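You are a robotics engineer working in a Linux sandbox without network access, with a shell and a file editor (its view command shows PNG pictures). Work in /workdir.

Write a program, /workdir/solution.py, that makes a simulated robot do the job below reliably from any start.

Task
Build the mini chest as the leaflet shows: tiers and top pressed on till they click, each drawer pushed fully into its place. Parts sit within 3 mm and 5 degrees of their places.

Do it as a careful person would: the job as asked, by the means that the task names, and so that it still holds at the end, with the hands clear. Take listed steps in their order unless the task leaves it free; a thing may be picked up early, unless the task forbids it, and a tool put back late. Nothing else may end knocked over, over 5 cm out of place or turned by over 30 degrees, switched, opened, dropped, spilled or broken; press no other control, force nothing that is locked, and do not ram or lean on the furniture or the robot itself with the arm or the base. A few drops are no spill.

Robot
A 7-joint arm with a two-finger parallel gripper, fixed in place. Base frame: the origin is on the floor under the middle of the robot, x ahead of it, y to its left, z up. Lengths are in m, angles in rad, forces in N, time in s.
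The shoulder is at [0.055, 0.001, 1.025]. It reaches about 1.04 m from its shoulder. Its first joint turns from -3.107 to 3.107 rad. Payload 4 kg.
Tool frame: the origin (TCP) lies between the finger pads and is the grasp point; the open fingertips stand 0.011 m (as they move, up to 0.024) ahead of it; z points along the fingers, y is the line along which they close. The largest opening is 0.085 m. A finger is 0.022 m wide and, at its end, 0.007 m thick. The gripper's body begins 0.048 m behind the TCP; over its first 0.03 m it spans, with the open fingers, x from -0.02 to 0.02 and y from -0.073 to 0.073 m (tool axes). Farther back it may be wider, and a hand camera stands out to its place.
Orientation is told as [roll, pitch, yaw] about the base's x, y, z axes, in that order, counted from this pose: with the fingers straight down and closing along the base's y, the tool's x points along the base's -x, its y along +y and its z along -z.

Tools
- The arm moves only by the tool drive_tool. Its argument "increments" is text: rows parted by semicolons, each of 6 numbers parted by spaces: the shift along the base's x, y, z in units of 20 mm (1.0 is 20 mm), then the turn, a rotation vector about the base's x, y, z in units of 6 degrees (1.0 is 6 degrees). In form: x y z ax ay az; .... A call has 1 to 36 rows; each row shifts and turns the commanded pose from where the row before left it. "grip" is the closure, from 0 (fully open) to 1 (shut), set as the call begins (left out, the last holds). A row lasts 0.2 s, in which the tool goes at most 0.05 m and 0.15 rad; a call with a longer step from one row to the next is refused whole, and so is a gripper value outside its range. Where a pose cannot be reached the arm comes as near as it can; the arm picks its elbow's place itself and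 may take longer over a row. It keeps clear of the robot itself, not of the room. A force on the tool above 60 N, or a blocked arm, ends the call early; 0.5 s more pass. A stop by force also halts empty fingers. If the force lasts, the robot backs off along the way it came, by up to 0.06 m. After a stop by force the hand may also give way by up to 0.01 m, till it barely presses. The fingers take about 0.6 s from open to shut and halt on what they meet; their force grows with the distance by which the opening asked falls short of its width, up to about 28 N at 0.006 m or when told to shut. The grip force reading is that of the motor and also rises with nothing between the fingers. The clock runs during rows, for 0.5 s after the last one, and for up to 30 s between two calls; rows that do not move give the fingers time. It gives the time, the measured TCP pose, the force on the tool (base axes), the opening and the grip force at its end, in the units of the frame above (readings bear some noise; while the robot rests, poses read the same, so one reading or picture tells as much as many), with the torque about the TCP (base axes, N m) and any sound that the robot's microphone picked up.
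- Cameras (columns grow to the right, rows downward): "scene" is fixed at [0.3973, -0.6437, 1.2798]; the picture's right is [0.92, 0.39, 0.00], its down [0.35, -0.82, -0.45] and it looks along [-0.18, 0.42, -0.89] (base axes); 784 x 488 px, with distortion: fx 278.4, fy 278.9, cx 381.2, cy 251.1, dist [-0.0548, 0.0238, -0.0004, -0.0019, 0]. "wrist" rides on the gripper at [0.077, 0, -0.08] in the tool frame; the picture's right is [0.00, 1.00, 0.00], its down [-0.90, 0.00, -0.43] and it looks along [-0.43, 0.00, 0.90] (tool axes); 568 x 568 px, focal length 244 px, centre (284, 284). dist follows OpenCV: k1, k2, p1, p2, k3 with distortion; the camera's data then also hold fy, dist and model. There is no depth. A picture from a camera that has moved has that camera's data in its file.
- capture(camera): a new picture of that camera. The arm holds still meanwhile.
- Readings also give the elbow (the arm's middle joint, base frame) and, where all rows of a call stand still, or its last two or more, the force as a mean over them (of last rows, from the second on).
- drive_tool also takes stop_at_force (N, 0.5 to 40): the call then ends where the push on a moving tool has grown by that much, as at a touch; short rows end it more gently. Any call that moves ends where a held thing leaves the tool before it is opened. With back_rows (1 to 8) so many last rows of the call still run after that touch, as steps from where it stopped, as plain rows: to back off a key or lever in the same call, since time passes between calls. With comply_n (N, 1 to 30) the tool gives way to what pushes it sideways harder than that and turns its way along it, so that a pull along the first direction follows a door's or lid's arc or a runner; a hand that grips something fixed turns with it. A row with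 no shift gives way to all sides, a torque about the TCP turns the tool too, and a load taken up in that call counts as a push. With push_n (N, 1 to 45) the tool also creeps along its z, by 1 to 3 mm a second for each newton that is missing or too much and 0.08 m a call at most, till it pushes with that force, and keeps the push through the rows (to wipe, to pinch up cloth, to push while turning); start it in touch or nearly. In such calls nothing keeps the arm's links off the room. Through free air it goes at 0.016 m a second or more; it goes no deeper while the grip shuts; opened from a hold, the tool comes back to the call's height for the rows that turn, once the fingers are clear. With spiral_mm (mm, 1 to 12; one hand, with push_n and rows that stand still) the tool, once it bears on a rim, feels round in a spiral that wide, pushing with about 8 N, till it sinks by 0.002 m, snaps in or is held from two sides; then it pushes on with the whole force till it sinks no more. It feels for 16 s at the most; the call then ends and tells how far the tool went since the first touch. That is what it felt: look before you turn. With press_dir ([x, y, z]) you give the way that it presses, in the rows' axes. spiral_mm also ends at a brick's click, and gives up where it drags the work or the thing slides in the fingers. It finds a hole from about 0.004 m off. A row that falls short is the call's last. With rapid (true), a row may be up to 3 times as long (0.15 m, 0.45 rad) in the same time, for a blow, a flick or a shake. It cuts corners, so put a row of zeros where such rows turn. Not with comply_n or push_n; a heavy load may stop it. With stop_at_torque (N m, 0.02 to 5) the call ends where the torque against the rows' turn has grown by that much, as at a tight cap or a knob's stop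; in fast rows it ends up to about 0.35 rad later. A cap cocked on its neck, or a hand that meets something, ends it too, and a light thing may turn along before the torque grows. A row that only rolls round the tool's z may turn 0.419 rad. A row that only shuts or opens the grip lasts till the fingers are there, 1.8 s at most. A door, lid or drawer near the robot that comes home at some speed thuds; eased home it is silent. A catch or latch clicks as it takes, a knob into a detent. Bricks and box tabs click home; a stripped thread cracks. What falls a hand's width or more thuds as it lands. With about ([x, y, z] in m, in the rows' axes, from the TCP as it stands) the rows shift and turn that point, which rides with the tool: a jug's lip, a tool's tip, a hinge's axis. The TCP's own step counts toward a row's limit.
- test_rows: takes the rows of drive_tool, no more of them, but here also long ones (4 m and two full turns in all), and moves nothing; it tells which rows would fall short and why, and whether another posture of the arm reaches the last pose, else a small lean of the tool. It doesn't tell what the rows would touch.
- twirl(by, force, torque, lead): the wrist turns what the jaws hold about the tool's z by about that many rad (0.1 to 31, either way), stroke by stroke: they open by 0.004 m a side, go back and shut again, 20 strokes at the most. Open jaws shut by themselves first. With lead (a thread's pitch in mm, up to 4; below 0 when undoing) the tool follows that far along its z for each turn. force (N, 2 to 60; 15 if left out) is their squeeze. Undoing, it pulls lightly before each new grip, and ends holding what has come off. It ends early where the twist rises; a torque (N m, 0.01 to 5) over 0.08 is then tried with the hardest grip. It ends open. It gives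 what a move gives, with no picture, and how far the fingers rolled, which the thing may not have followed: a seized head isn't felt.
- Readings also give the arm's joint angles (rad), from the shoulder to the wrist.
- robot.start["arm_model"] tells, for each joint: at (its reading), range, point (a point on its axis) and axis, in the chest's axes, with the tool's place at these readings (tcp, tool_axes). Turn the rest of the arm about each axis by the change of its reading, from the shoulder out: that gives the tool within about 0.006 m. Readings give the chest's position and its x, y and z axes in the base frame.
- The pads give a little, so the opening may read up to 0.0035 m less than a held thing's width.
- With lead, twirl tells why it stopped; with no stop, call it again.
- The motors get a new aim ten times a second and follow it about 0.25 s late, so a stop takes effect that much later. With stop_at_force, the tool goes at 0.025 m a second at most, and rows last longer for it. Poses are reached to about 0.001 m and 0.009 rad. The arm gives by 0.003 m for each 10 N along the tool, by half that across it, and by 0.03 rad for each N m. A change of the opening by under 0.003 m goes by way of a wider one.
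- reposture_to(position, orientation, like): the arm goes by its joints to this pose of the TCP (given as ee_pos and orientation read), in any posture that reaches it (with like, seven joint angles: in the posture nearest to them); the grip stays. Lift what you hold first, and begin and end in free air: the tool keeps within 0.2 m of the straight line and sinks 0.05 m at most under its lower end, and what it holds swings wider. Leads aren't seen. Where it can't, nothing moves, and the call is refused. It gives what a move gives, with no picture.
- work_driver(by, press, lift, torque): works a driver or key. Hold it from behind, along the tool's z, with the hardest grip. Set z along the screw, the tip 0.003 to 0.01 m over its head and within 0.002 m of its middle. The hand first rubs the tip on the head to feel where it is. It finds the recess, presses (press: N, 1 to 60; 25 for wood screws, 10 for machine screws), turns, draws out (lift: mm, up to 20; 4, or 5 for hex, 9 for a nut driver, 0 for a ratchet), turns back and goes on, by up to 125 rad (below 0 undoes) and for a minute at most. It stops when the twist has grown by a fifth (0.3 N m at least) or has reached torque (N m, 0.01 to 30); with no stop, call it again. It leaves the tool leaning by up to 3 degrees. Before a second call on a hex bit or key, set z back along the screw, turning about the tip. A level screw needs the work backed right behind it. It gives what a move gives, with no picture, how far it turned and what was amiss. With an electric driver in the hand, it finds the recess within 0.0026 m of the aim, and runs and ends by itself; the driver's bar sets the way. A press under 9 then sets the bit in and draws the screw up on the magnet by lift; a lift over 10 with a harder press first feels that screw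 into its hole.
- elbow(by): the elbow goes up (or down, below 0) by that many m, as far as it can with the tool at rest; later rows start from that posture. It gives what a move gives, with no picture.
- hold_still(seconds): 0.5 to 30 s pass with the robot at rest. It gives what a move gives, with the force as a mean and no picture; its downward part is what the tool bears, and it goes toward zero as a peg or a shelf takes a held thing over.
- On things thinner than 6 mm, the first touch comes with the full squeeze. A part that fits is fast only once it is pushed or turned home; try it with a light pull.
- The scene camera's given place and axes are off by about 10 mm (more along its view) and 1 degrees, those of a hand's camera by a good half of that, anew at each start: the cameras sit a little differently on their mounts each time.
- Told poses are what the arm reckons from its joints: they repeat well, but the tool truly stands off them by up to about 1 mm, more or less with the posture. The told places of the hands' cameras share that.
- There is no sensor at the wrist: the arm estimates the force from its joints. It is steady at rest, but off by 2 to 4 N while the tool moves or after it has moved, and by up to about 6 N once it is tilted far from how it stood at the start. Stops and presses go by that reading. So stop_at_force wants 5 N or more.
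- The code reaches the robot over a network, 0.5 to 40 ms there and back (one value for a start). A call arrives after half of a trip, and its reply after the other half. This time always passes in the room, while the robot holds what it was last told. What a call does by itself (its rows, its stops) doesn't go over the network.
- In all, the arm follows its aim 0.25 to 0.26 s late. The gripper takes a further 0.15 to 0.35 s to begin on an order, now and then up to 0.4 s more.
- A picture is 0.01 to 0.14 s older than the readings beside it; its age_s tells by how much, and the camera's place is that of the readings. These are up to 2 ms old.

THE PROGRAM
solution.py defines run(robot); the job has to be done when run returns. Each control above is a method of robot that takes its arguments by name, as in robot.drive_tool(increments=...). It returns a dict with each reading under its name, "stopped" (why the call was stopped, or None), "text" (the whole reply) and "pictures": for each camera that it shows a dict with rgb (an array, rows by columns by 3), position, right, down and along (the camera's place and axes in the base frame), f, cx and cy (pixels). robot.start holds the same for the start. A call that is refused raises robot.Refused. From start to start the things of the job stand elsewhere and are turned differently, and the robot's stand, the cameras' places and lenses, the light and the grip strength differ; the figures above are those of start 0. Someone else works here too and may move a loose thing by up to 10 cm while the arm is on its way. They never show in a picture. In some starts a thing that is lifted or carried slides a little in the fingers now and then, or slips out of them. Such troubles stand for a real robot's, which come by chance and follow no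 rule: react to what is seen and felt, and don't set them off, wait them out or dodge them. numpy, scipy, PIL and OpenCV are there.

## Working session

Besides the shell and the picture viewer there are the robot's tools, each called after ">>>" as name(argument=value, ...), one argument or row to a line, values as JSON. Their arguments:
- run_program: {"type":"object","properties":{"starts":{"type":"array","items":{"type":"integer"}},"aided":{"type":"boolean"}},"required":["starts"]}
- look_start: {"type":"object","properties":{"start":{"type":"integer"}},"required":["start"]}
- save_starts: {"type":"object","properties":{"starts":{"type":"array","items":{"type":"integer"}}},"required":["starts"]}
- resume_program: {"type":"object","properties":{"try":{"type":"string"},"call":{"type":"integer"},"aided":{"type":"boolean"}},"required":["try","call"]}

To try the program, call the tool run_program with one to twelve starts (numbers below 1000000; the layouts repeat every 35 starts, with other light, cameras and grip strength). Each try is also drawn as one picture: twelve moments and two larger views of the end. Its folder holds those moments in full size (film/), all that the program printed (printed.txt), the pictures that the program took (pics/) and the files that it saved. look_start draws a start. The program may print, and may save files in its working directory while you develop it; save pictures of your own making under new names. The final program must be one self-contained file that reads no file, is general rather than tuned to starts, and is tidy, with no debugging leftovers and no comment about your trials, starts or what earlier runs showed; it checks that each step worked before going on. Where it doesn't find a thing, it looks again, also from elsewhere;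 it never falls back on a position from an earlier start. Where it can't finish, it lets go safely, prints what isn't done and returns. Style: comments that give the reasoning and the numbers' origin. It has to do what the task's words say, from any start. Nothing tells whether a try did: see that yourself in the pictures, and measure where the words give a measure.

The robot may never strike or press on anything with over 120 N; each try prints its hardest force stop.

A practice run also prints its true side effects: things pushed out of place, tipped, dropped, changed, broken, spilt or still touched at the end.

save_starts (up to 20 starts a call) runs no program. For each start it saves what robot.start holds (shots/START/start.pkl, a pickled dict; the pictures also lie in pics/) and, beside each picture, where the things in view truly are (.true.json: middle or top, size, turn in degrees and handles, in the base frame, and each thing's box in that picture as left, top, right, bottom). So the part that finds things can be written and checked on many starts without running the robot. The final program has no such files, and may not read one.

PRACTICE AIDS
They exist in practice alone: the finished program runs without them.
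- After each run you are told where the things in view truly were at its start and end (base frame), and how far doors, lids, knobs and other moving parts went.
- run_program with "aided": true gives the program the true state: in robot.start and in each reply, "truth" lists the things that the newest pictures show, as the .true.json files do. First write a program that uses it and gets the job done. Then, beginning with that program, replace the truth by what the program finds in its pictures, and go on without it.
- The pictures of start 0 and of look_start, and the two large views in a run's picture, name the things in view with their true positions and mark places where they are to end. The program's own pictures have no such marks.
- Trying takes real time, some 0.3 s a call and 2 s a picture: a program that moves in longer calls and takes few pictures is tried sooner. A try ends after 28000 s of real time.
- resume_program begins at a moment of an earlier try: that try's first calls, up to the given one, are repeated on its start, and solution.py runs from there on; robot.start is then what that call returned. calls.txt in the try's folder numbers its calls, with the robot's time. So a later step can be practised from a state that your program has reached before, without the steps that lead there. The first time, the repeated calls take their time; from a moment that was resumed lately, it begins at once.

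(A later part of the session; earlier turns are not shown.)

View /workdir/dev/a.jpg

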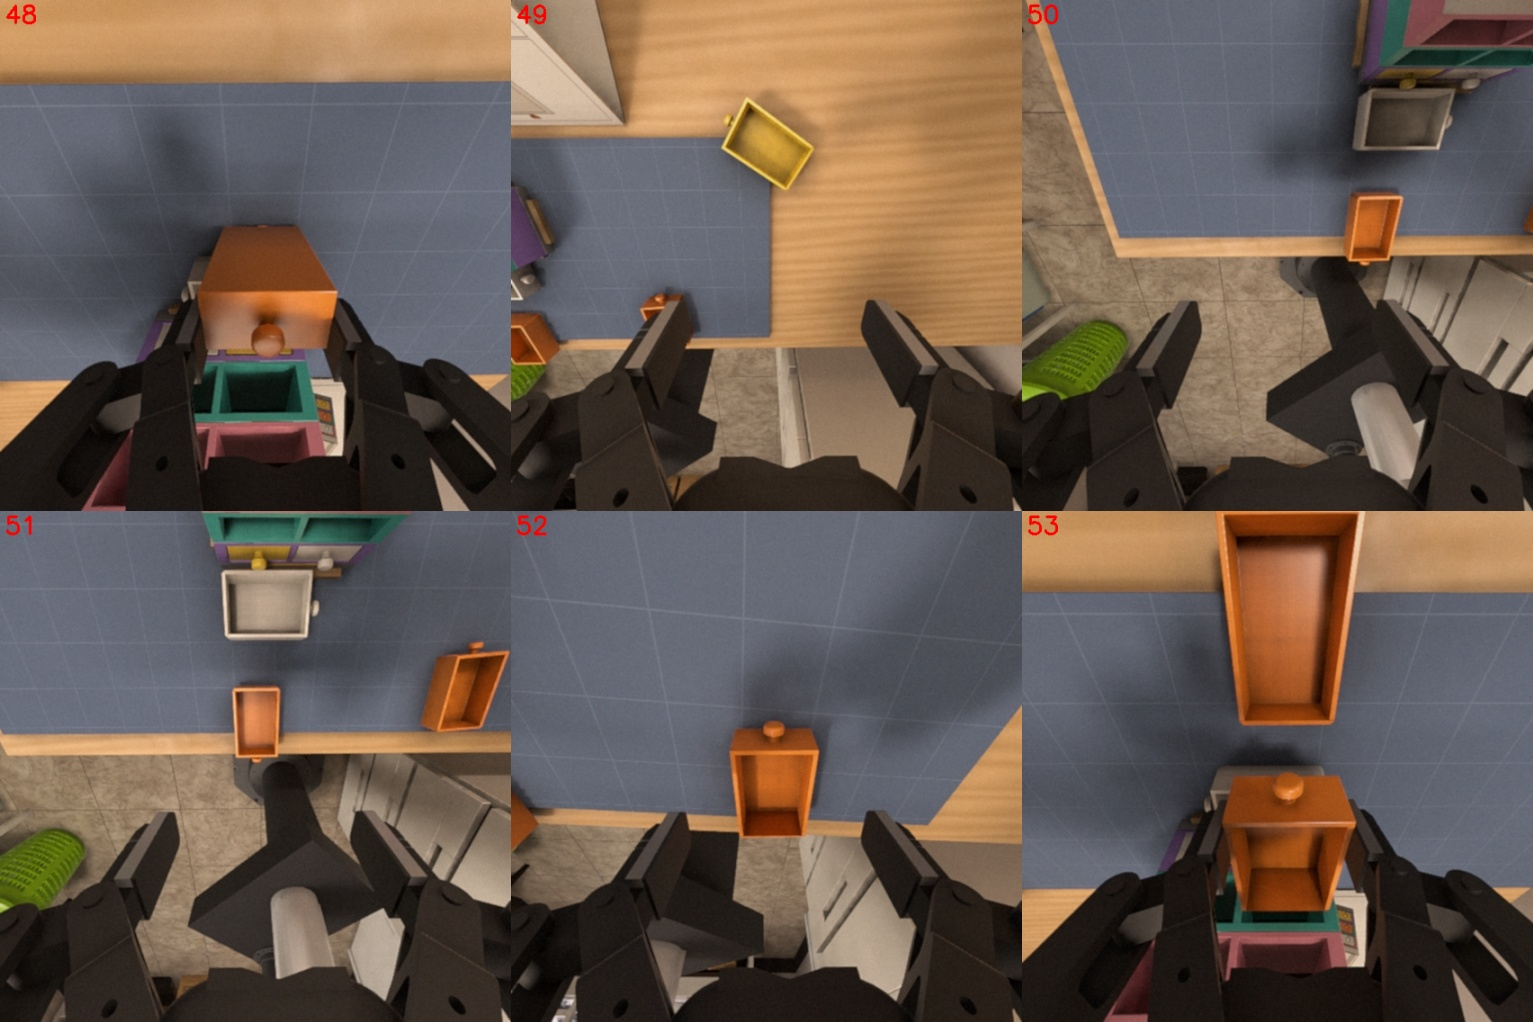

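```bash
cd /workdir; wc -l src/*.py; cat src/a_head.py
```

```text
  268 src/a_head.py
  397 src/b_vision.py
  167 src/c_arm.py
  241 src/d_bench.py
  616 src/e_job.py
 1689 total
"""Builds the mini chest: three tiers and the top on the plinth, then six drawers.

Every part is found by its colour and measured by fitting a model of its edges to
pictures of the hand camera, which is first calibrated on the plinth. A part is
measured again in the fingers just before it goes into its place, so neither a
crooked grip nor a slide on the way matters. Grips and paths are chosen by testing
a model of the hand against everything that has been seen.

Poses are 4 x 4 matrices. A part's frame has its origin in the middle of its
underside, x to the right as seen from its front, y to its back and z up.
"""

import contextlib
import itertools
from collections import namedtuple
from functools import lru_cache

import cv2
import numpy as np
from scipy.optimize import least_squares
from scipy.spatial import ConvexHull
from scipy.spatial.transform import Rotation

MM = 0.001
DEG = np.pi / 180

# The leaflet, from the bottom up: each tier with its left and its right drawer.
LEAFLET = (("purple", "yellow", "white"),
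           ("teal", "orange", "yellow"),
           ("pink", "white", "orange"))


class Trouble(Exception):
    """A step did not go as it should; the message says what was seen or felt."""


# ---------------------------------------------------------------------------
# Poses
# ---------------------------------------------------------------------------

def pose(rotation=np.eye(3), origin=(0, 0, 0)):
    T = np.eye(4)
    T[:3, :3], T[:3, 3] = rotation, origin
    return T


def shift(x=0.0, y=0.0, z=0.0):
    return pose(origin=(x, y, z))


def turn(axes, angles):
    return pose(Rotation.from_euler(axes, angles).as_matrix())


def inverse(T):
    return pose(T[:3, :3].T, -T[:3, :3].T @ T[:3, 3])


def apply(T, points):
    return points @ T[:3, :3].T + T[:3, 3]


def nudge(six):
    """The pose for a shift and a rotation vector."""
    return pose(Rotation.from_rotvec(six[3:]).as_matrix(), six[:3])


def offset(A, B):
    """Shift and rotation vector that lead from A to B, in A's axes."""
    D = inverse(A) @ B
    return np.r_[D[:3, 3], Rotation.from_matrix(D[:3, :3]).as_rotvec()]


def raised(T, height):
    return shift(z=height) @ T


def wrap(angle):
    return (angle + np.pi) % (2 * np.pi) - np.pi


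def spread(x, y, z, roll, pitch, yaw):
    """How far a pose may be off, given in mm and degrees."""
    return np.r_[np.array([x, y, z]) * MM, np.array([roll, pitch, yaw]) * DEG]


FINGERS_DOWN = pose(np.diag([-1.0, 1.0, -1.0]))
HALF_TURN = turn("z", np.pi)


def pointing(heading, lean=0.0):
    """Fingers down but leaning towards `heading`; the camera rides on the other side."""
    return turn("ZY", (heading, -lean)) @ FINGERS_DOWN


# ---------------------------------------------------------------------------
# The parts. Sizes are in mm, as measured in close pictures from several sides.
# ---------------------------------------------------------------------------

# A colour is a line in the plane (log R/G, log B/G): from washed out by glare to
# deep in shade, as read from white-balanced pictures of each part.
TINTS = {"board": ((-0.14, 0.18), (-0.20, 0.26)), "wood": ((0.12, -0.25), (0.18, -0.35)),
         "white": ((-0.05, 0.02), (0.05, -0.10)), "yellow": ((0.07, -0.45), (0.25, -1.80)),
         "orange": ((0.28, -0.22), (0.78, -1.50)), "purple": ((0.06, 0.24), (0.33, 0.80)),
         "teal": ((-0.30, -0.02), (-1.60, -0.10)), "pink": ((0.16, 0.07), (0.85, 0.19))}
COLOURS = list(TINTS)

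TABLE_HEIGHT = 0.73  # a table's usual height; it only aims the first look
PLINTH_HEIGHT, TIER_HEIGHT, PEG_HEIGHT = 14 * MM, 40 * MM, 6 * MM
HALF_DEPTH = 45 * MM       # from the middle of the chest to its face
BAY_X = 30.25 * MM         # middle of a bay, which is 55.5 mm wide for a drawer of 54
BAY_FLOOR = 3 * MM         # a bay is 32 mm high for a drawer of 30
DRAWER_HALF = 42.5 * MM    # half a drawer's length without its knob
DRAWER_HOME = -1.5 * MM    # y of a drawer that touches the back wall
KNOB = np.array([0, -53.5, 18]) * MM  # middle of the knob's face


def boxes(*rows):
    """Rows of (x0, x1, y0, y1, z0, z1) in mm, as an array [box, low or high, axis]."""
    return np.array(rows, float).reshape(-1, 3, 2).transpose(0, 2, 1) * MM


def corners(box):
    return np.array(list(itertools.product(*box.T)))


def skin(solid, step):
    """Points all over the faces of some boxes."""
    points = []
    for low, high in solid:
        axes = [np.linspace(a, b, int(np.ceil((b - a) / step)) + 1) for a, b in zip(low, high)]
        grid = np.stack(np.meshgrid(*axes), -1).reshape(-1, 3)
        points.append(grid[((grid == low) | (grid == high)).any(1)])
    return np.concatenate(points)


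def box_edges(solid, step=4 * MM):
    """Points on the outer edges of a union of boxes, and the edges' directions."""
    points, along = [], []
    for box, axis in itertools.product(solid, range(3)):
        length = box[1, axis] - box[0, axis]
        count = max(1, int(length / step))
        run = np.outer((np.arange(count) + 0.5) / count * length, np.eye(3)[axis])
        for corner in corners(box):
            if corner[axis] == box[0, axis]:
                points.append(corner + run)
                along += [axis] * count
    points, along = np.concatenate(points), np.array(along)
    # On an outer edge just one of the four quarters around it is filled.
    first, second = np.eye(3)[(along + 1) % 3], np.eye(3)[(along + 2) % 3]
    filled = 0
    for a, b in itertools.product((-1e-4, 1e-4), repeat=2):
        probe = (points + a * first + b * second)[:, None]
        filled += ((probe > solid[:, 0]) & (probe < solid[:, 1])).all(2).any(1)
    keep = np.nonzero(filled == 1)[0]
    keep = keep[np.unique(np.round(points[keep] / 2e-3), axis=0, return_index=True)[1]]
    return points[keep], np.eye(3)[along[keep]]


class Shape:
    """Coloured boxes, and points on the edges that pictures show of them."""

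    def __init__(self, solid, tints, points, along):
        self.solid, self.tints, self.points, self.along = solid, tints, points, along
        self.bounds = np.array([solid[:, 0].min(0), solid[:, 1].max(0)])
        self.skin = skin(self.bounds[None], 8 * MM)

    @classmethod
    def of(cls, colour, walls, extras=(), rings=()):
        """`extras` only hide things; `rings` are round edges (y, z, radius) about y."""
        points, along = box_edges(boxes(*walls))
        angles = np.arange(0, 360, 15) * DEG
        cos, sin = np.cos(angles), np.sin(angles)
        for y, z, radius in rings:
            ring = np.c_[radius * cos, np.full_like(cos, y), z + radius * sin] * MM
            points, along = np.r_[points, ring], np.r_[along, np.c_[-sin, 0 * cos, cos]]
        solid = boxes(*walls, *extras)
        return cls(solid, np.full(len(solid), COLOURS.index(colour)), points, along)

    def joined(self, other, origin=np.zeros(3)):
        return Shape(np.r_[self.solid, other.solid + origin], np.r_[self.tints, other.tints],
                     np.r_[self.points, other.points + origin], np.r_[self.along, other.along])


def pegs(z):
    return [(x - 2.5, x + 2.5, y - 2.5, y + 2.5, z, z + 6) for x in (-63, 63) for y in (-34, 34)]


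def frame(height, floor):
    """What a tier and the top share: two sides, the divider, the back and the floor."""
    return [(-68, -58, -45, 45, 0, height), (58, 68, -45, 45, 0, height),
            (-2.5, 2.5, -45, 45, 0, height), (-68, 68, 41, 45, 0, height),
            (-68, 68, -45, 45, 0, floor)]


@lru_cache
def shape_of(kind, colour):
    if kind == "tier":
        return Shape.of(colour, frame(40, 3) + [(-68, 68, -45, -37, 35, 40)], pegs(40))
    if kind == "top":
        return Shape.of(colour, frame(18, 4) + [(-68, 68, -45, -41, 0, 18)])
    walls = [(-27, -24, -42.5, 42.5, 0, 30), (24, 27, -42.5, 42.5, 0, 30),
             (-27, 27, -42.5, -39.5, 0, 30), (-27, 27, 39.5, 42.5, 0, 30),
             (-27, 27, -42.5, 42.5, 0, 3)]
    knob = [(-a, a, -53.4, -48.5, 18 - b, 18 + b) for a, b in ((6, 2), (4.5, 4.5), (2, 6))]
    return Shape.of(colour, walls, knob + [(-3, 3, -48.5, -42.5, 15, 21)],
                    rings=((-52.7, 18, 6.4), (-48.5, 18, 6.4)))


PLINTH = Shape.of("white", [(-68, 68, -45, 45, 0, 14)], pegs(14))
# Four wooden rails hold the plinth on the board, with half a millimetre of play.
JIG = Shape.of("wood", [(-54, 54, -52, -45.5, 0, 9), (-54, 54, 45.5, 52, 0, 9),
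                        (-75, -68.5, -30, 30, 0, 9), (68.5, 75, -30, 30, 0, 9)])
# The board around the jig that it carries, and the table 9 mm below.
BOARD, TABLE = boxes((-380, 380, -220, 100, -9, 0), (-900, 900, -900, 900, -99, -9))
# The leaflet is an A3 sheet on a stand that leans it back. The box leaves room for the
# error of its measured place.
SHEET_HALF, SHEET_LEAN = 210 * MM, turn("x", -29 * DEG)
SHEET_BOX = boxes((-220, 220, -5, 200, -50, 310))[0]


class Part:
    """A part of the kit. `pose` is where it was last seen, `sure` whether that still holds."""

    def __init__(self, kind, colour):
        self.kind, self.colour = kind, colour
        self.shape = shape_of(kind, colour)
        self.pose, self.sure, self.fallen = None, False, False
        self.seen_in, self.sharpness = None, 0.0  # the view that gave the pose, and how near and whole

    def __str__(self):
        return f"{self.colour} {self.kind}"


# ---------------------------------------------------------------------------
# The hand, in tool axes, from the robot's data and side views of it
# ---------------------------------------------------------------------------

MAX_GAP = 85 * MM


def tip_ahead(gap):
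    """The fingertips swing on links of 57 mm: 24 mm ahead of the TCP shut, 11 mm open."""
    return 24 * MM - 57 * MM * (1 - np.sqrt(1 - ((gap / 2 - 5 * MM) / (57 * MM)) ** 2))


def finger_boxes(gap):
    """Tip, pad, knuckle and links of the finger on the +y side."""
    h, t = gap / 2 / MM, tip_ahead(gap) / MM
    return boxes((-11, 11, h, h + 8, t - 8, t), (-11, 11, h, h + 13, t - 37, t - 8),
                 (-20, 20, h, h + 29, t - 52, t - 37), (-20, 20, h - 8, max(50, h + 31), -50, t - 52))


HAND_BODY = boxes((-20, 20, -73, 73, -100, -48),    # the gripper's flat body
                  (-38, 38, -25, 25, -260, -98),    # its round base and the wrist,
                  (-25, 25, -38, 38, -260, -98),    # as two crossed boxes
                  (35, 100, -18, 18, -118, -78),    # the camera on its stalk
                  (30, 72, -47, 47, -170, -134),    # the wrist's sensor bar
                  (-58, -30, -22, 22, -120, -80))   # the box opposite the camera
BODY_SKIN = skin(HAND_BODY, 13 * MM)


@lru_cache
def hand_skin(gap):
    finger = skin(finger_boxes(gap), 6 * MM)
    return np.r_[finger, finger * (1, -1, 1), BODY_SKIN]
```

```bash
cd /workdir; cat src/b_vision.py
```

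```text
# ---------------------------------------------------------------------------
# Seeing
# ---------------------------------------------------------------------------

def camera_pose(picture):
    axes = np.array([picture["right"], picture["down"], picture["along"]]).T
    return pose(Rotation.from_matrix(axes).as_matrix(), picture["position"])


def tints_of(rgb):
    """For each pixel (log R/G, log B/G), and the log of its brightest channel."""
    logs = np.log(cv2.GaussianBlur(rgb.astype(np.float32), (0, 0), 0.9) + 4)
    return logs[..., [0, 2]] - logs[..., [1]], logs.max(2)


def white_balance(rgb):
    """How far light and camera shift all tints: the shift that finds most of both board and wood."""
    tint, brightness = tints_of(rgb)
    sample = tint[brightness > np.log(55)]
    bins = np.arange(-0.25, 0.251, 0.01)
    board, wood = (cv2.GaussianBlur(np.histogram2d(*(sample - np.mean(TINTS[colour], 0)).T, bins)[0], (0, 0), 2)
                   for colour in ("board", "wood"))
    return bins[np.array(np.unravel_index((board * np.sqrt(wood)).argmax(), board.shape))] + 0.005


def colour_shares(rgb, balance):
    """For each pixel, how surely it has each of COLOURS."""
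    tint, brightness = tints_of(rgb)
    # Highlights clip towards pure white under any light, so the balance fades out in them.
    tint -= np.clip((np.log(260) - brightness[..., None]) / 0.25, 0, 1) * balance.astype(np.float32)
    shares = []
    for start, end in np.array(list(TINTS.values()), np.float32):
        line = end - start
        part = np.clip((tint - start) @ line / (line @ line), 0, 1)
        miss = tint - start - part[..., None] * line
        # Tints scatter by about 0.05, the deeper ones more: little light is left in a channel.
        width = 0.05 + 0.07 * part * np.linalg.norm(line)
        shares.append(np.exp(-0.5 * (miss[..., 0] ** 2 + miss[..., 1] ** 2) / width ** 2))
    shares = np.stack(shares, -1)
    return shares / (shares.sum(-1, keepdims=True) + 0.002)


class View:
    """A picture with its camera's pose; for the hand camera, also what the hand hides."""

    def __init__(self, picture, camera, tool=None, gap=None, balance=None):
        self.picture, self.tool, self.gap = picture, tool, gap
        self.balance = white_balance(picture["rgb"]) if balance is None else balance
        self.image = cv2.GaussianBlur(picture["rgb"].astype(np.float32), (0, 0), 0.6)
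        self.shares = colour_shares(picture["rgb"], self.balance)
        self.focus = np.array([picture["f"], picture.get("fy", picture["f"])])
        # The given centre counts from the picture's corner, not from the first pixel's middle.
        self.centre = np.array([picture["cx"], picture["cy"]]) - 0.5
        self.place(camera)

    def place(self, camera):
        self.camera = camera
        self.covered = np.zeros(self.image.shape[:2], np.uint8)
        if self.tool is None:
            return
        finger = finger_boxes(self.gap)
        links = np.r_[corners(finger[2]), corners(boxes((-20, 20, 4, 70, -76, -62))[0])]
        pieces = [corners(finger[0]), corners(finger[1]), links]
        pieces += [piece * (1, -1, 1) for piece in pieces]
        pieces.append(corners(boxes((-19, 19, -36, 36, -80, -55))[0]))
        for piece in pieces:
            hull = cv2.convexHull(self.pixels(apply(self.tool, piece)).round().astype(np.int32))
            cv2.fillConvexPoly(self.covered, hull, 1)
        self.covered = cv2.dilate(self.covered, np.ones((7, 7)))

    def pixels(self, points):
        """Lens distortion is left out: only the scene camera has it, and that only aims the hand."""
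        local = apply(inverse(self.camera), points)
        return local[:, :2] / np.maximum(local[:, 2:], 5 * MM) * self.focus + self.centre

    def shows(self, pixels):
        rows, columns = self.covered.shape
        inside = ((pixels > 3) & (pixels < (columns - 4, rows - 4))).all(1)
        u, v = pixels[inside].round().astype(int).T
        inside[inside] = self.covered[v, u] == 0
        return inside

    def share(self, pixels, tints):
        rows, columns = self.covered.shape
        u = np.clip(pixels[..., 0].round().astype(int), 0, columns - 1)
        v = np.clip(pixels[..., 1].round().astype(int), 0, rows - 1)
        return self.shares[v, u, tints]

    def allows(self, pixels, tints):
        """Like share, but more lenient: glare and blur make any colour look like wood or white."""
        pale = self.share(pixels, COLOURS.index("wood")) + self.share(pixels, COLOURS.index("white"))
        coloured = np.asarray(tints) > COLOURS.index("white")
        return self.share(pixels, tints) + 0.6 * coloured * pale

    def plan(self, colour, grid, height):
        """The colour's share at the points of a level grid (x, y) at this height."""
        flat = grid.reshape(-1, 2)
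        pixels = self.pixels(np.c_[flat, np.full(len(flat), height)])
        return (self.share(pixels, COLOURS.index(colour)) * self.shows(pixels)).reshape(grid.shape[:2])


def cast(solid, eye, rays):
    """Where each ray first meets a box: in ray lengths (or inf), the box, the face's axis."""
    rays = np.where(np.abs(rays) < 1e-9, 1e-9, rays)[:, None]
    low, high = (solid[:, 0] - eye) / rays, (solid[:, 1] - eye) / rays
    near = np.minimum(low, high)
    enter, leave = near.max(2), np.maximum(low, high).min(2)
    enter[(enter >= leave) | (leave < 0)] = np.inf
    rows, box = np.arange(len(rays)), enter.argmin(1)
    return enter[rows, box], box, near[rows, box].argmax(1)


class Edges:
    """A shape's edges as one view should show them, and the picture's edges near each.

    For every visible point of the shape, `found` holds the offsets in pixels, along
    `normals`, of the best few edges, and `merit` how well each agrees with the model.
    """

    def __init__(self, view, shape, T, others, reach):
        to_camera = inverse(view.camera) @ T
        eye = inverse(to_camera)[:3, 3]
        facing = cast(shape.solid, eye, shape.points - eye)[0] > 0.997
        points, along = shape.points[facing], shape.along[facing]
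        world = apply(T, points)
        pixels = view.pixels(world)
        seen = view.shows(pixels)
        for solid, place in others:
            back = inverse(place)
            there = apply(back, view.camera[:3, 3])
            seen &= cast(solid, there, apply(back, world) - there)[0] > 0.98
        self.visible = seen.sum() / max(len(seen), 1)
        self.points, self.pixels = points[seen], pixels[seen]
        tangents = view.pixels(apply(T, self.points + 1e-4 * along[seen])) - self.pixels
        tangents /= np.linalg.norm(tangents, axis=1, keepdims=True) + 1e-12
        self.normals = tangents[:, ::-1] * (-1, 1)

        # How far each edge moves along its normal for a small shift or turn of the shape.
        local = apply(to_camera, self.points)
        slope = self.normals * view.focus / local[:, 2:]
        slope = np.c_[slope, -(slope * local[:, :2]).sum(1) / local[:, 2]] @ to_camera[:3, :3]
        self.jacobian = np.c_[slope, np.cross(self.points, slope)]

        self.found, self.merit = np.zeros((2, len(self.points), 4))
        if len(self.points):
            sides = [self._side(view, shape, T, eye, to_camera, step) for step in (-1.2, 1.2)]
            self._search(view, tangents, sides, reach)

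    def _side(self, view, shape, T, eye, to_camera, step):
        """What the model has beside each edge: its colour (-1 for nothing), and if it faces up."""
        plane = (self.pixels + step * self.normals - view.centre) / view.focus
        rays = np.c_[plane, np.ones(len(plane))] @ to_camera[:3, :3]
        distance, box, axis = cast(shape.solid, eye, rays)
        hit = np.isfinite(distance)
        return np.where(hit, shape.tints[box], -1), hit & (np.abs(T[2, axis]) > 0.8)

    def _search(self, view, tangents, sides, reach):
        steps = np.arange(-reach - 1, reach + 1.01, 0.5)
        line = self.pixels[:, None] + steps[:, None] * self.normals[:, None]
        profile = sum(cv2.remap(view.image, (line + k * tangents[:, None]).astype(np.float32), None,
                                cv2.INTER_CUBIC, borderMode=cv2.BORDER_REPLICATE) for k in (-1.5, 0, 1.5)) / 3
        change = profile[:, 2:] - profile[:, :-2]
        size = np.linalg.norm(change, axis=2)
        before, here, after = size[:, :-2], size[:, 1:-1], size[:, 2:]
        place = steps[2:-2] + 0.25 * (before - after) / np.minimum(before - 2 * here + after, -1e-6)
        # Grain makes steps of about 2 grey levels; from 6 on an edge is real.
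        merit = here ** 2 / (here ** 2 + 6 ** 2) * ((here > before) & (here >= after))
        (tint_a, up_a), (tint_b, up_b) = sides
        own = np.maximum(tint_a, tint_b)
        for tint, step in ((tint_a, -1.5), (tint_b, 1.5)):
            beside = line[:, 2:-2] + step * self.normals[:, None]
            merit *= np.where(tint[:, None] < 0, 1 - 0.5 * view.share(beside, own[:, None]),
                              0.25 + 0.75 * view.allows(beside, tint[:, None]))
        # Light comes from above: within one colour, a rim is brighter than the wall beside it.
        expected = (up_b.astype(int) - up_a) * (tint_a == tint_b)
        merit *= np.where(change[:, 1:-1].sum(2) * expected[:, None] < 0, 0.4, 1)
        best = np.argsort(-merit, axis=1)[:, :4]
        self.merit = np.take_along_axis(merit, best, 1)
        self.found = np.where(self.merit > 0, np.take_along_axis(place, best, 1), 0)

    def nearest(self, width):
        """For each point the offset of the edge that suits it best, and that edge's weight."""
        weight = self.merit * np.exp(-0.5 * (self.found / width) ** 2)
        rows, best = np.arange(len(weight)), weight.argmax(1)
        return self.found[rows, best], weight[rows, best]


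Fit = namedtuple("Fit", "pose quality visible")
# Quality is the edges' mean merit. A true fit has 0.65 to 0.9 (the dull plinth from 0.45),
# a chance fit about 0.3, and one that lies half on the true thing up to 0.6.
GOOD_FIT, SURE_FIT = 0.42, 0.62


def rough_fit(edges, start, scatter):
    """The small motion that lays most edges on edges of the picture (cross-entropy search).

    Walls are a few pixels thick, so plain descent would catch on a neighbouring edge.
    """
    rng = np.random.default_rng(0)
    keep = rng.permutation(len(edges.points))[:220]
    jacobian, found, merit = edges.jacobian[keep], edges.found[keep], edges.merit[keep]
    bins = np.arange(-40, 40.1, 0.5)
    mean, covariance = np.zeros(6), np.diag(scatter ** 2)
    for _ in range(8):
        trials = rng.multivariate_normal(mean, covariance, 900, check_valid="ignore")
        moves = trials @ jacobian.T
        width = np.clip(0.4 * moves.std(0).mean(), 0.7, 3)
        table = (merit[..., None] * np.exp(-0.5 * ((bins - found[..., None]) / width) ** 2)).max(1)
        index = np.clip(((moves - bins[0]) * 2).round().astype(int), 0, len(bins) - 1)
        score = table[np.arange(len(keep)), index].mean(1) - 0.004 * (((start + trials) / scatter) ** 2).sum(1)
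        elite = trials[np.argsort(-score)[:45]]
        mean, covariance = elite.mean(0), 1.5 * np.cov(elite.T)
    return mean


def fit(view, shape, guess, scatter, others=(), rounds=2):
    """The shape's pose near `guess`, which may be off by about `scatter` (one sigma)."""
    T = guess
    for _ in range(rounds):
        edges = Edges(view, shape, T, others, 3)
        if len(edges.points) < 20:
            return Fit(guess, 0.0, 0.0)
        reach = np.clip(2 * np.linalg.norm(edges.jacobian * scatter, axis=1).mean(), 4, 36)
        T = T @ nudge(rough_fit(Edges(view, shape, T, others, int(reach)), offset(guess, T), scatter))
    for width in (1.5, 1.0, 0.7, 0.7):
        edges = Edges(view, shape, T, others, 3)
        if len(edges.points) < 20:
            return Fit(guess, 0.0, 0.0)
        found, weight = edges.nearest(width)
        # Neighbouring points err together, so each counts as good to a whole pixel only.
        weighted = edges.jacobian.T * weight
        T = T @ nudge(np.linalg.solve(weighted @ edges.jacobian + np.diag(scatter ** -2.0),
                                      weighted @ found - offset(guess, T) / scatter ** 2))
    return Fit(T, edges.nearest(1.0)[1].mean(), edges.visible)


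def level_grid(middle, half, cell):
    steps = np.arange(-half, half, cell)
    return np.stack(np.meshgrid(steps, steps), -1) + middle[:2]


def footprints(view, shape, colour, height, most):
    """Upright poses at this height where the colour fills the shape's outline, best first."""
    cell = 3 * MM
    grid = level_grid(view.camera[:3, 3], min(0.48, 1.6 * (view.camera[2, 3] - height)), cell)
    # A point is under the part only if both it and the point above it look like the part.
    tall = shape.points[:, 2].max()
    under = np.minimum(view.plan(colour, grid, height + 3 * MM), view.plan(colour, grid, height + tall - 3 * MM))
    under = under.astype(np.float32)
    if under.sum() * cell ** 2 < 0.001:
        return []
    half = shape.bounds[1, :2]
    around = level_grid(np.full(2, cell / 2), 32.5 * cell, cell)
    yaws, scores = np.arange(0, 180, 10) * DEG, []
    for yaw in yaws:
        beyond = (np.abs(around @ turn("z", yaw)[:2, :2]) - half).max(2)
        inside, ring = beyond < 0, (beyond > 2 * MM) & (beyond < 10 * MM)
        scores.append(cv2.filter2D(under, -1, (inside / inside.sum() - 0.7 * ring / ring.sum()).astype(np.float32)))
    score, which = np.max(scores, 0), np.argmax(scores, 0)
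    poses = []
    while len(poses) < most and score.max() > 0.25:
        at = np.unravel_index(score.argmax(), score.shape)
        poses.append(shift(*grid[at], height) @ turn("z", yaws[which[at]]))
        score[np.linalg.norm(grid - grid[at], axis=2) < 1.3 * half.min()] = 0
    return poses


ANY_TURNS = Rotation.random(5000, random_state=0).as_matrix()  # some 10 degrees apart


def silhouettes(view, shape, colour, known, most):
    """For each patch of the colour, poses any way up in which the shape has that patch's outline.

    An outline is told by how far it extends in each of 24 directions. `known` are the
    corners of things that explain a patch already.
    """
    ways = np.array([np.cos(np.arange(0, 360, 15) * DEG), np.sin(np.arange(0, 360, 15) * DEG)])
    middle = shape.bounds.mean(0)
    tips = np.concatenate([corners(box) for box in shape.solid])
    tips = (tips[ConvexHull(tips).vertices] - middle) @ ANY_TURNS.transpose(0, 2, 1)
    mask = ((view.shares[..., COLOURS.index(colour)] > 0.4) & (view.covered == 0)).astype(np.uint8)
    for thing in known:
        cv2.fillConvexPoly(mask, cv2.convexHull(view.pixels(thing).round().astype(np.int32)), 0)
    mask = cv2.morphologyEx(mask, cv2.MORPH_OPEN, np.ones((5, 5)))
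    for contour in cv2.findContours(mask, cv2.RETR_EXTERNAL, cv2.CHAIN_APPROX_SIMPLE)[0]:
        if cv2.contourArea(contour) < 400:  # a drawer's end from 0.45 m
            continue
        seen = ((contour[:, 0] - view.centre) / view.focus @ ways).max(0)
        ray, depth = np.tile([0.0, 0.0, 1.0], (len(tips), 1)), np.full((len(tips), 1), 0.4)
        for _ in range(5):
            local = tips + (ray * depth)[:, None]
            extent = (local[..., :2] / local[..., 2:] @ ways).max(1)
            ray[:, :2] += 2 * (seen - extent) @ ways.T / len(seen)
            depth = np.clip(depth * extent.mean(1, keepdims=True) / seen.mean(), 0.1, 1)
        order, poses = np.argsort((seen - extent).std(1)), []
        while len(poses) < most:
            best = order[0]
            poses.append(view.camera @ pose(ANY_TURNS[best], ray[best] * depth[best]) @ shift(*-middle))
            # The trace of one turn against another is 1 + 2 cos(the angle between them).
            order = order[(ANY_TURNS[order] * ANY_TURNS[best]).sum((1, 2)) < 1 + 2 * np.cos(20 * DEG)]
        yield poses


def filling(view, shape, T, others):
    """How much of what the shape covers at this pose has its colour."""
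    around = view.pixels(apply(T, corners(shape.bounds)))
    low, high = np.clip([around.min(0), around.max(0)], 0, view.covered.shape[::-1])
    pixels = np.stack(np.meshgrid(*np.linspace(low, high, 40).T), -1).reshape(-1, 2)
    pixels = pixels[view.shows(pixels)]
    rays = np.c_[(pixels - view.centre) / view.focus, np.ones(len(pixels))]

    def depth(solid, place):
        back = inverse(place) @ view.camera
        return cast(solid, back[:3, 3], rays @ back[:3, :3].T)[0]

    covers = depth(shape.solid, T) < np.min([np.full(len(rays), np.inf), *[depth(*other) for other in others]], 0)
    return view.allows(pixels[covers], shape.tints[0]).sum() / max(covers.sum(), 1)


def right_way_round(view, shape, found, others):
    """The fit or its half turn: a tier tells its front by its rail, a drawer by its knob."""
    def support(T):
        # An edge that is not there still finds a merit of about 0.35 by chance.
        return (Edges(view, shape, T, others, 3).nearest(1.0)[1] - 0.35).sum() / len(shape.points)

    turned = fit(view, shape, found.pose @ HALF_TURN, spread(2, 2, 1, 0.5, 0.5, 1), others, rounds=1)
    # The body fits either way round, so each way is credited with the better of the two fits.
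    ahead = max(support(found.pose), support(turned.pose @ HALF_TURN))
    behind = max(support(turned.pose), support(found.pose @ HALF_TURN))
    # A knob that shows is worth 0.01 or more; with much less, the view cannot tell.
    return turned if behind > ahead + 0.003 else found


def plinth_in(view, guesses):
    """The best fit of the plinth in its jig. Its front is the long side towards the robot."""
    fits = [fit(view, PLINTH.joined(JIG), guess, spread(7, 7, 10, 1.2, 1.2, 4)) for guess in guesses]
    best = max(fits, key=lambda found: found.quality * found.visible, default=Fit(np.eye(4), 0.0, 0.0))
    return best if best.pose[:2, 1] @ best.pose[:2, 3] > 0 else best._replace(pose=best.pose @ HALF_TURN)


def leaflet_in(views, jig):
    """The leaflet's pose behind the board, at which it is white inside its outline only; or None."""
    def outline(margin):
        # The foot, and the sides as far up as the table is behind them.
        foot = [(x, 0, -margin) for x in np.linspace(-0.2, 0.2, 21)]
        return foot + [(side * (SHEET_HALF + margin), 0, z) for side in (-1, 1) for z in np.linspace(0.01, 0.1, 10)]

    marks = np.array([outline(side * 3 * MM) + outline(side * 10 * MM) for side in (-1, 1)])
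    feet = np.array(list(itertools.product(range(-100, 101, 4), range(100, 201, 4), [-9]))) * MM
    least, best = 25, None  # about the marks along a third of the outline
    for yaw in np.arange(-10, 11) * DEG:
        stance = turn("z", yaw) @ SHEET_LEAN
        points = apply(jig, apply(stance, marks) + feet[:, None, None])
        score = 0
        for view in views:
            pixels = view.pixels(points.reshape(-1, 3))
            white = view.share(pixels, COLOURS.index("white")).reshape(points.shape[:3])
            score += ((white[:, 0] - white[:, 1]) * view.shows(pixels).reshape(white.shape).all(1)).sum(1)
        if score.max() > least:
            least, best = score.max(), jig @ shift(*feet[score.argmax()]) @ stance
    return best


def calibrate(views, poses, mount, plinth):
    """The camera's mount and the plinth's pose that explain all views of it together.

    `poses` are the plinth's poses as fitted in each view alone. Also gives the median
    miss in pixels.
    """
    for width in (1.0, 1.0, 0.7):
        marks = []
        for view, seen_at in zip(views, poses):
            edges = Edges(view, PLINTH, seen_at, [(JIG.solid, seen_at)], 3)
            found, weight = edges.nearest(width)
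            marks.append((view, edges.points, edges.pixels + found[:, None] * edges.normals,
                          edges.normals, np.sqrt(weight)))

        def misses(x):
            result = []
            for view, points, pixels, normals, weight in marks:
                local = apply(inverse(view.tool @ mount @ nudge(x[:6])) @ plinth @ nudge(x[6:]), points)
                model = local[:, :2] / local[:, 2:] * view.focus + view.centre
                result.append(((model - pixels) * normals).sum(1) * weight)
            return np.concatenate(result)

        # The board is level, which leaves the plinth its place and its heading.
        def level(x):
            return np.r_[x[:9], 0, 0, x[9]]

        result = least_squares(lambda x: misses(level(x)), np.zeros(10), loss="soft_l1", f_scale=0.3, x_scale=1e-3)
        mount, plinth = mount @ nudge(result.x[:6]), plinth @ nudge(level(result.x)[6:])
        for view in views:
            view.place(view.tool @ mount)
        poses = [plinth] * len(views)
    return mount, plinth, np.median(np.abs(result.fun))
```

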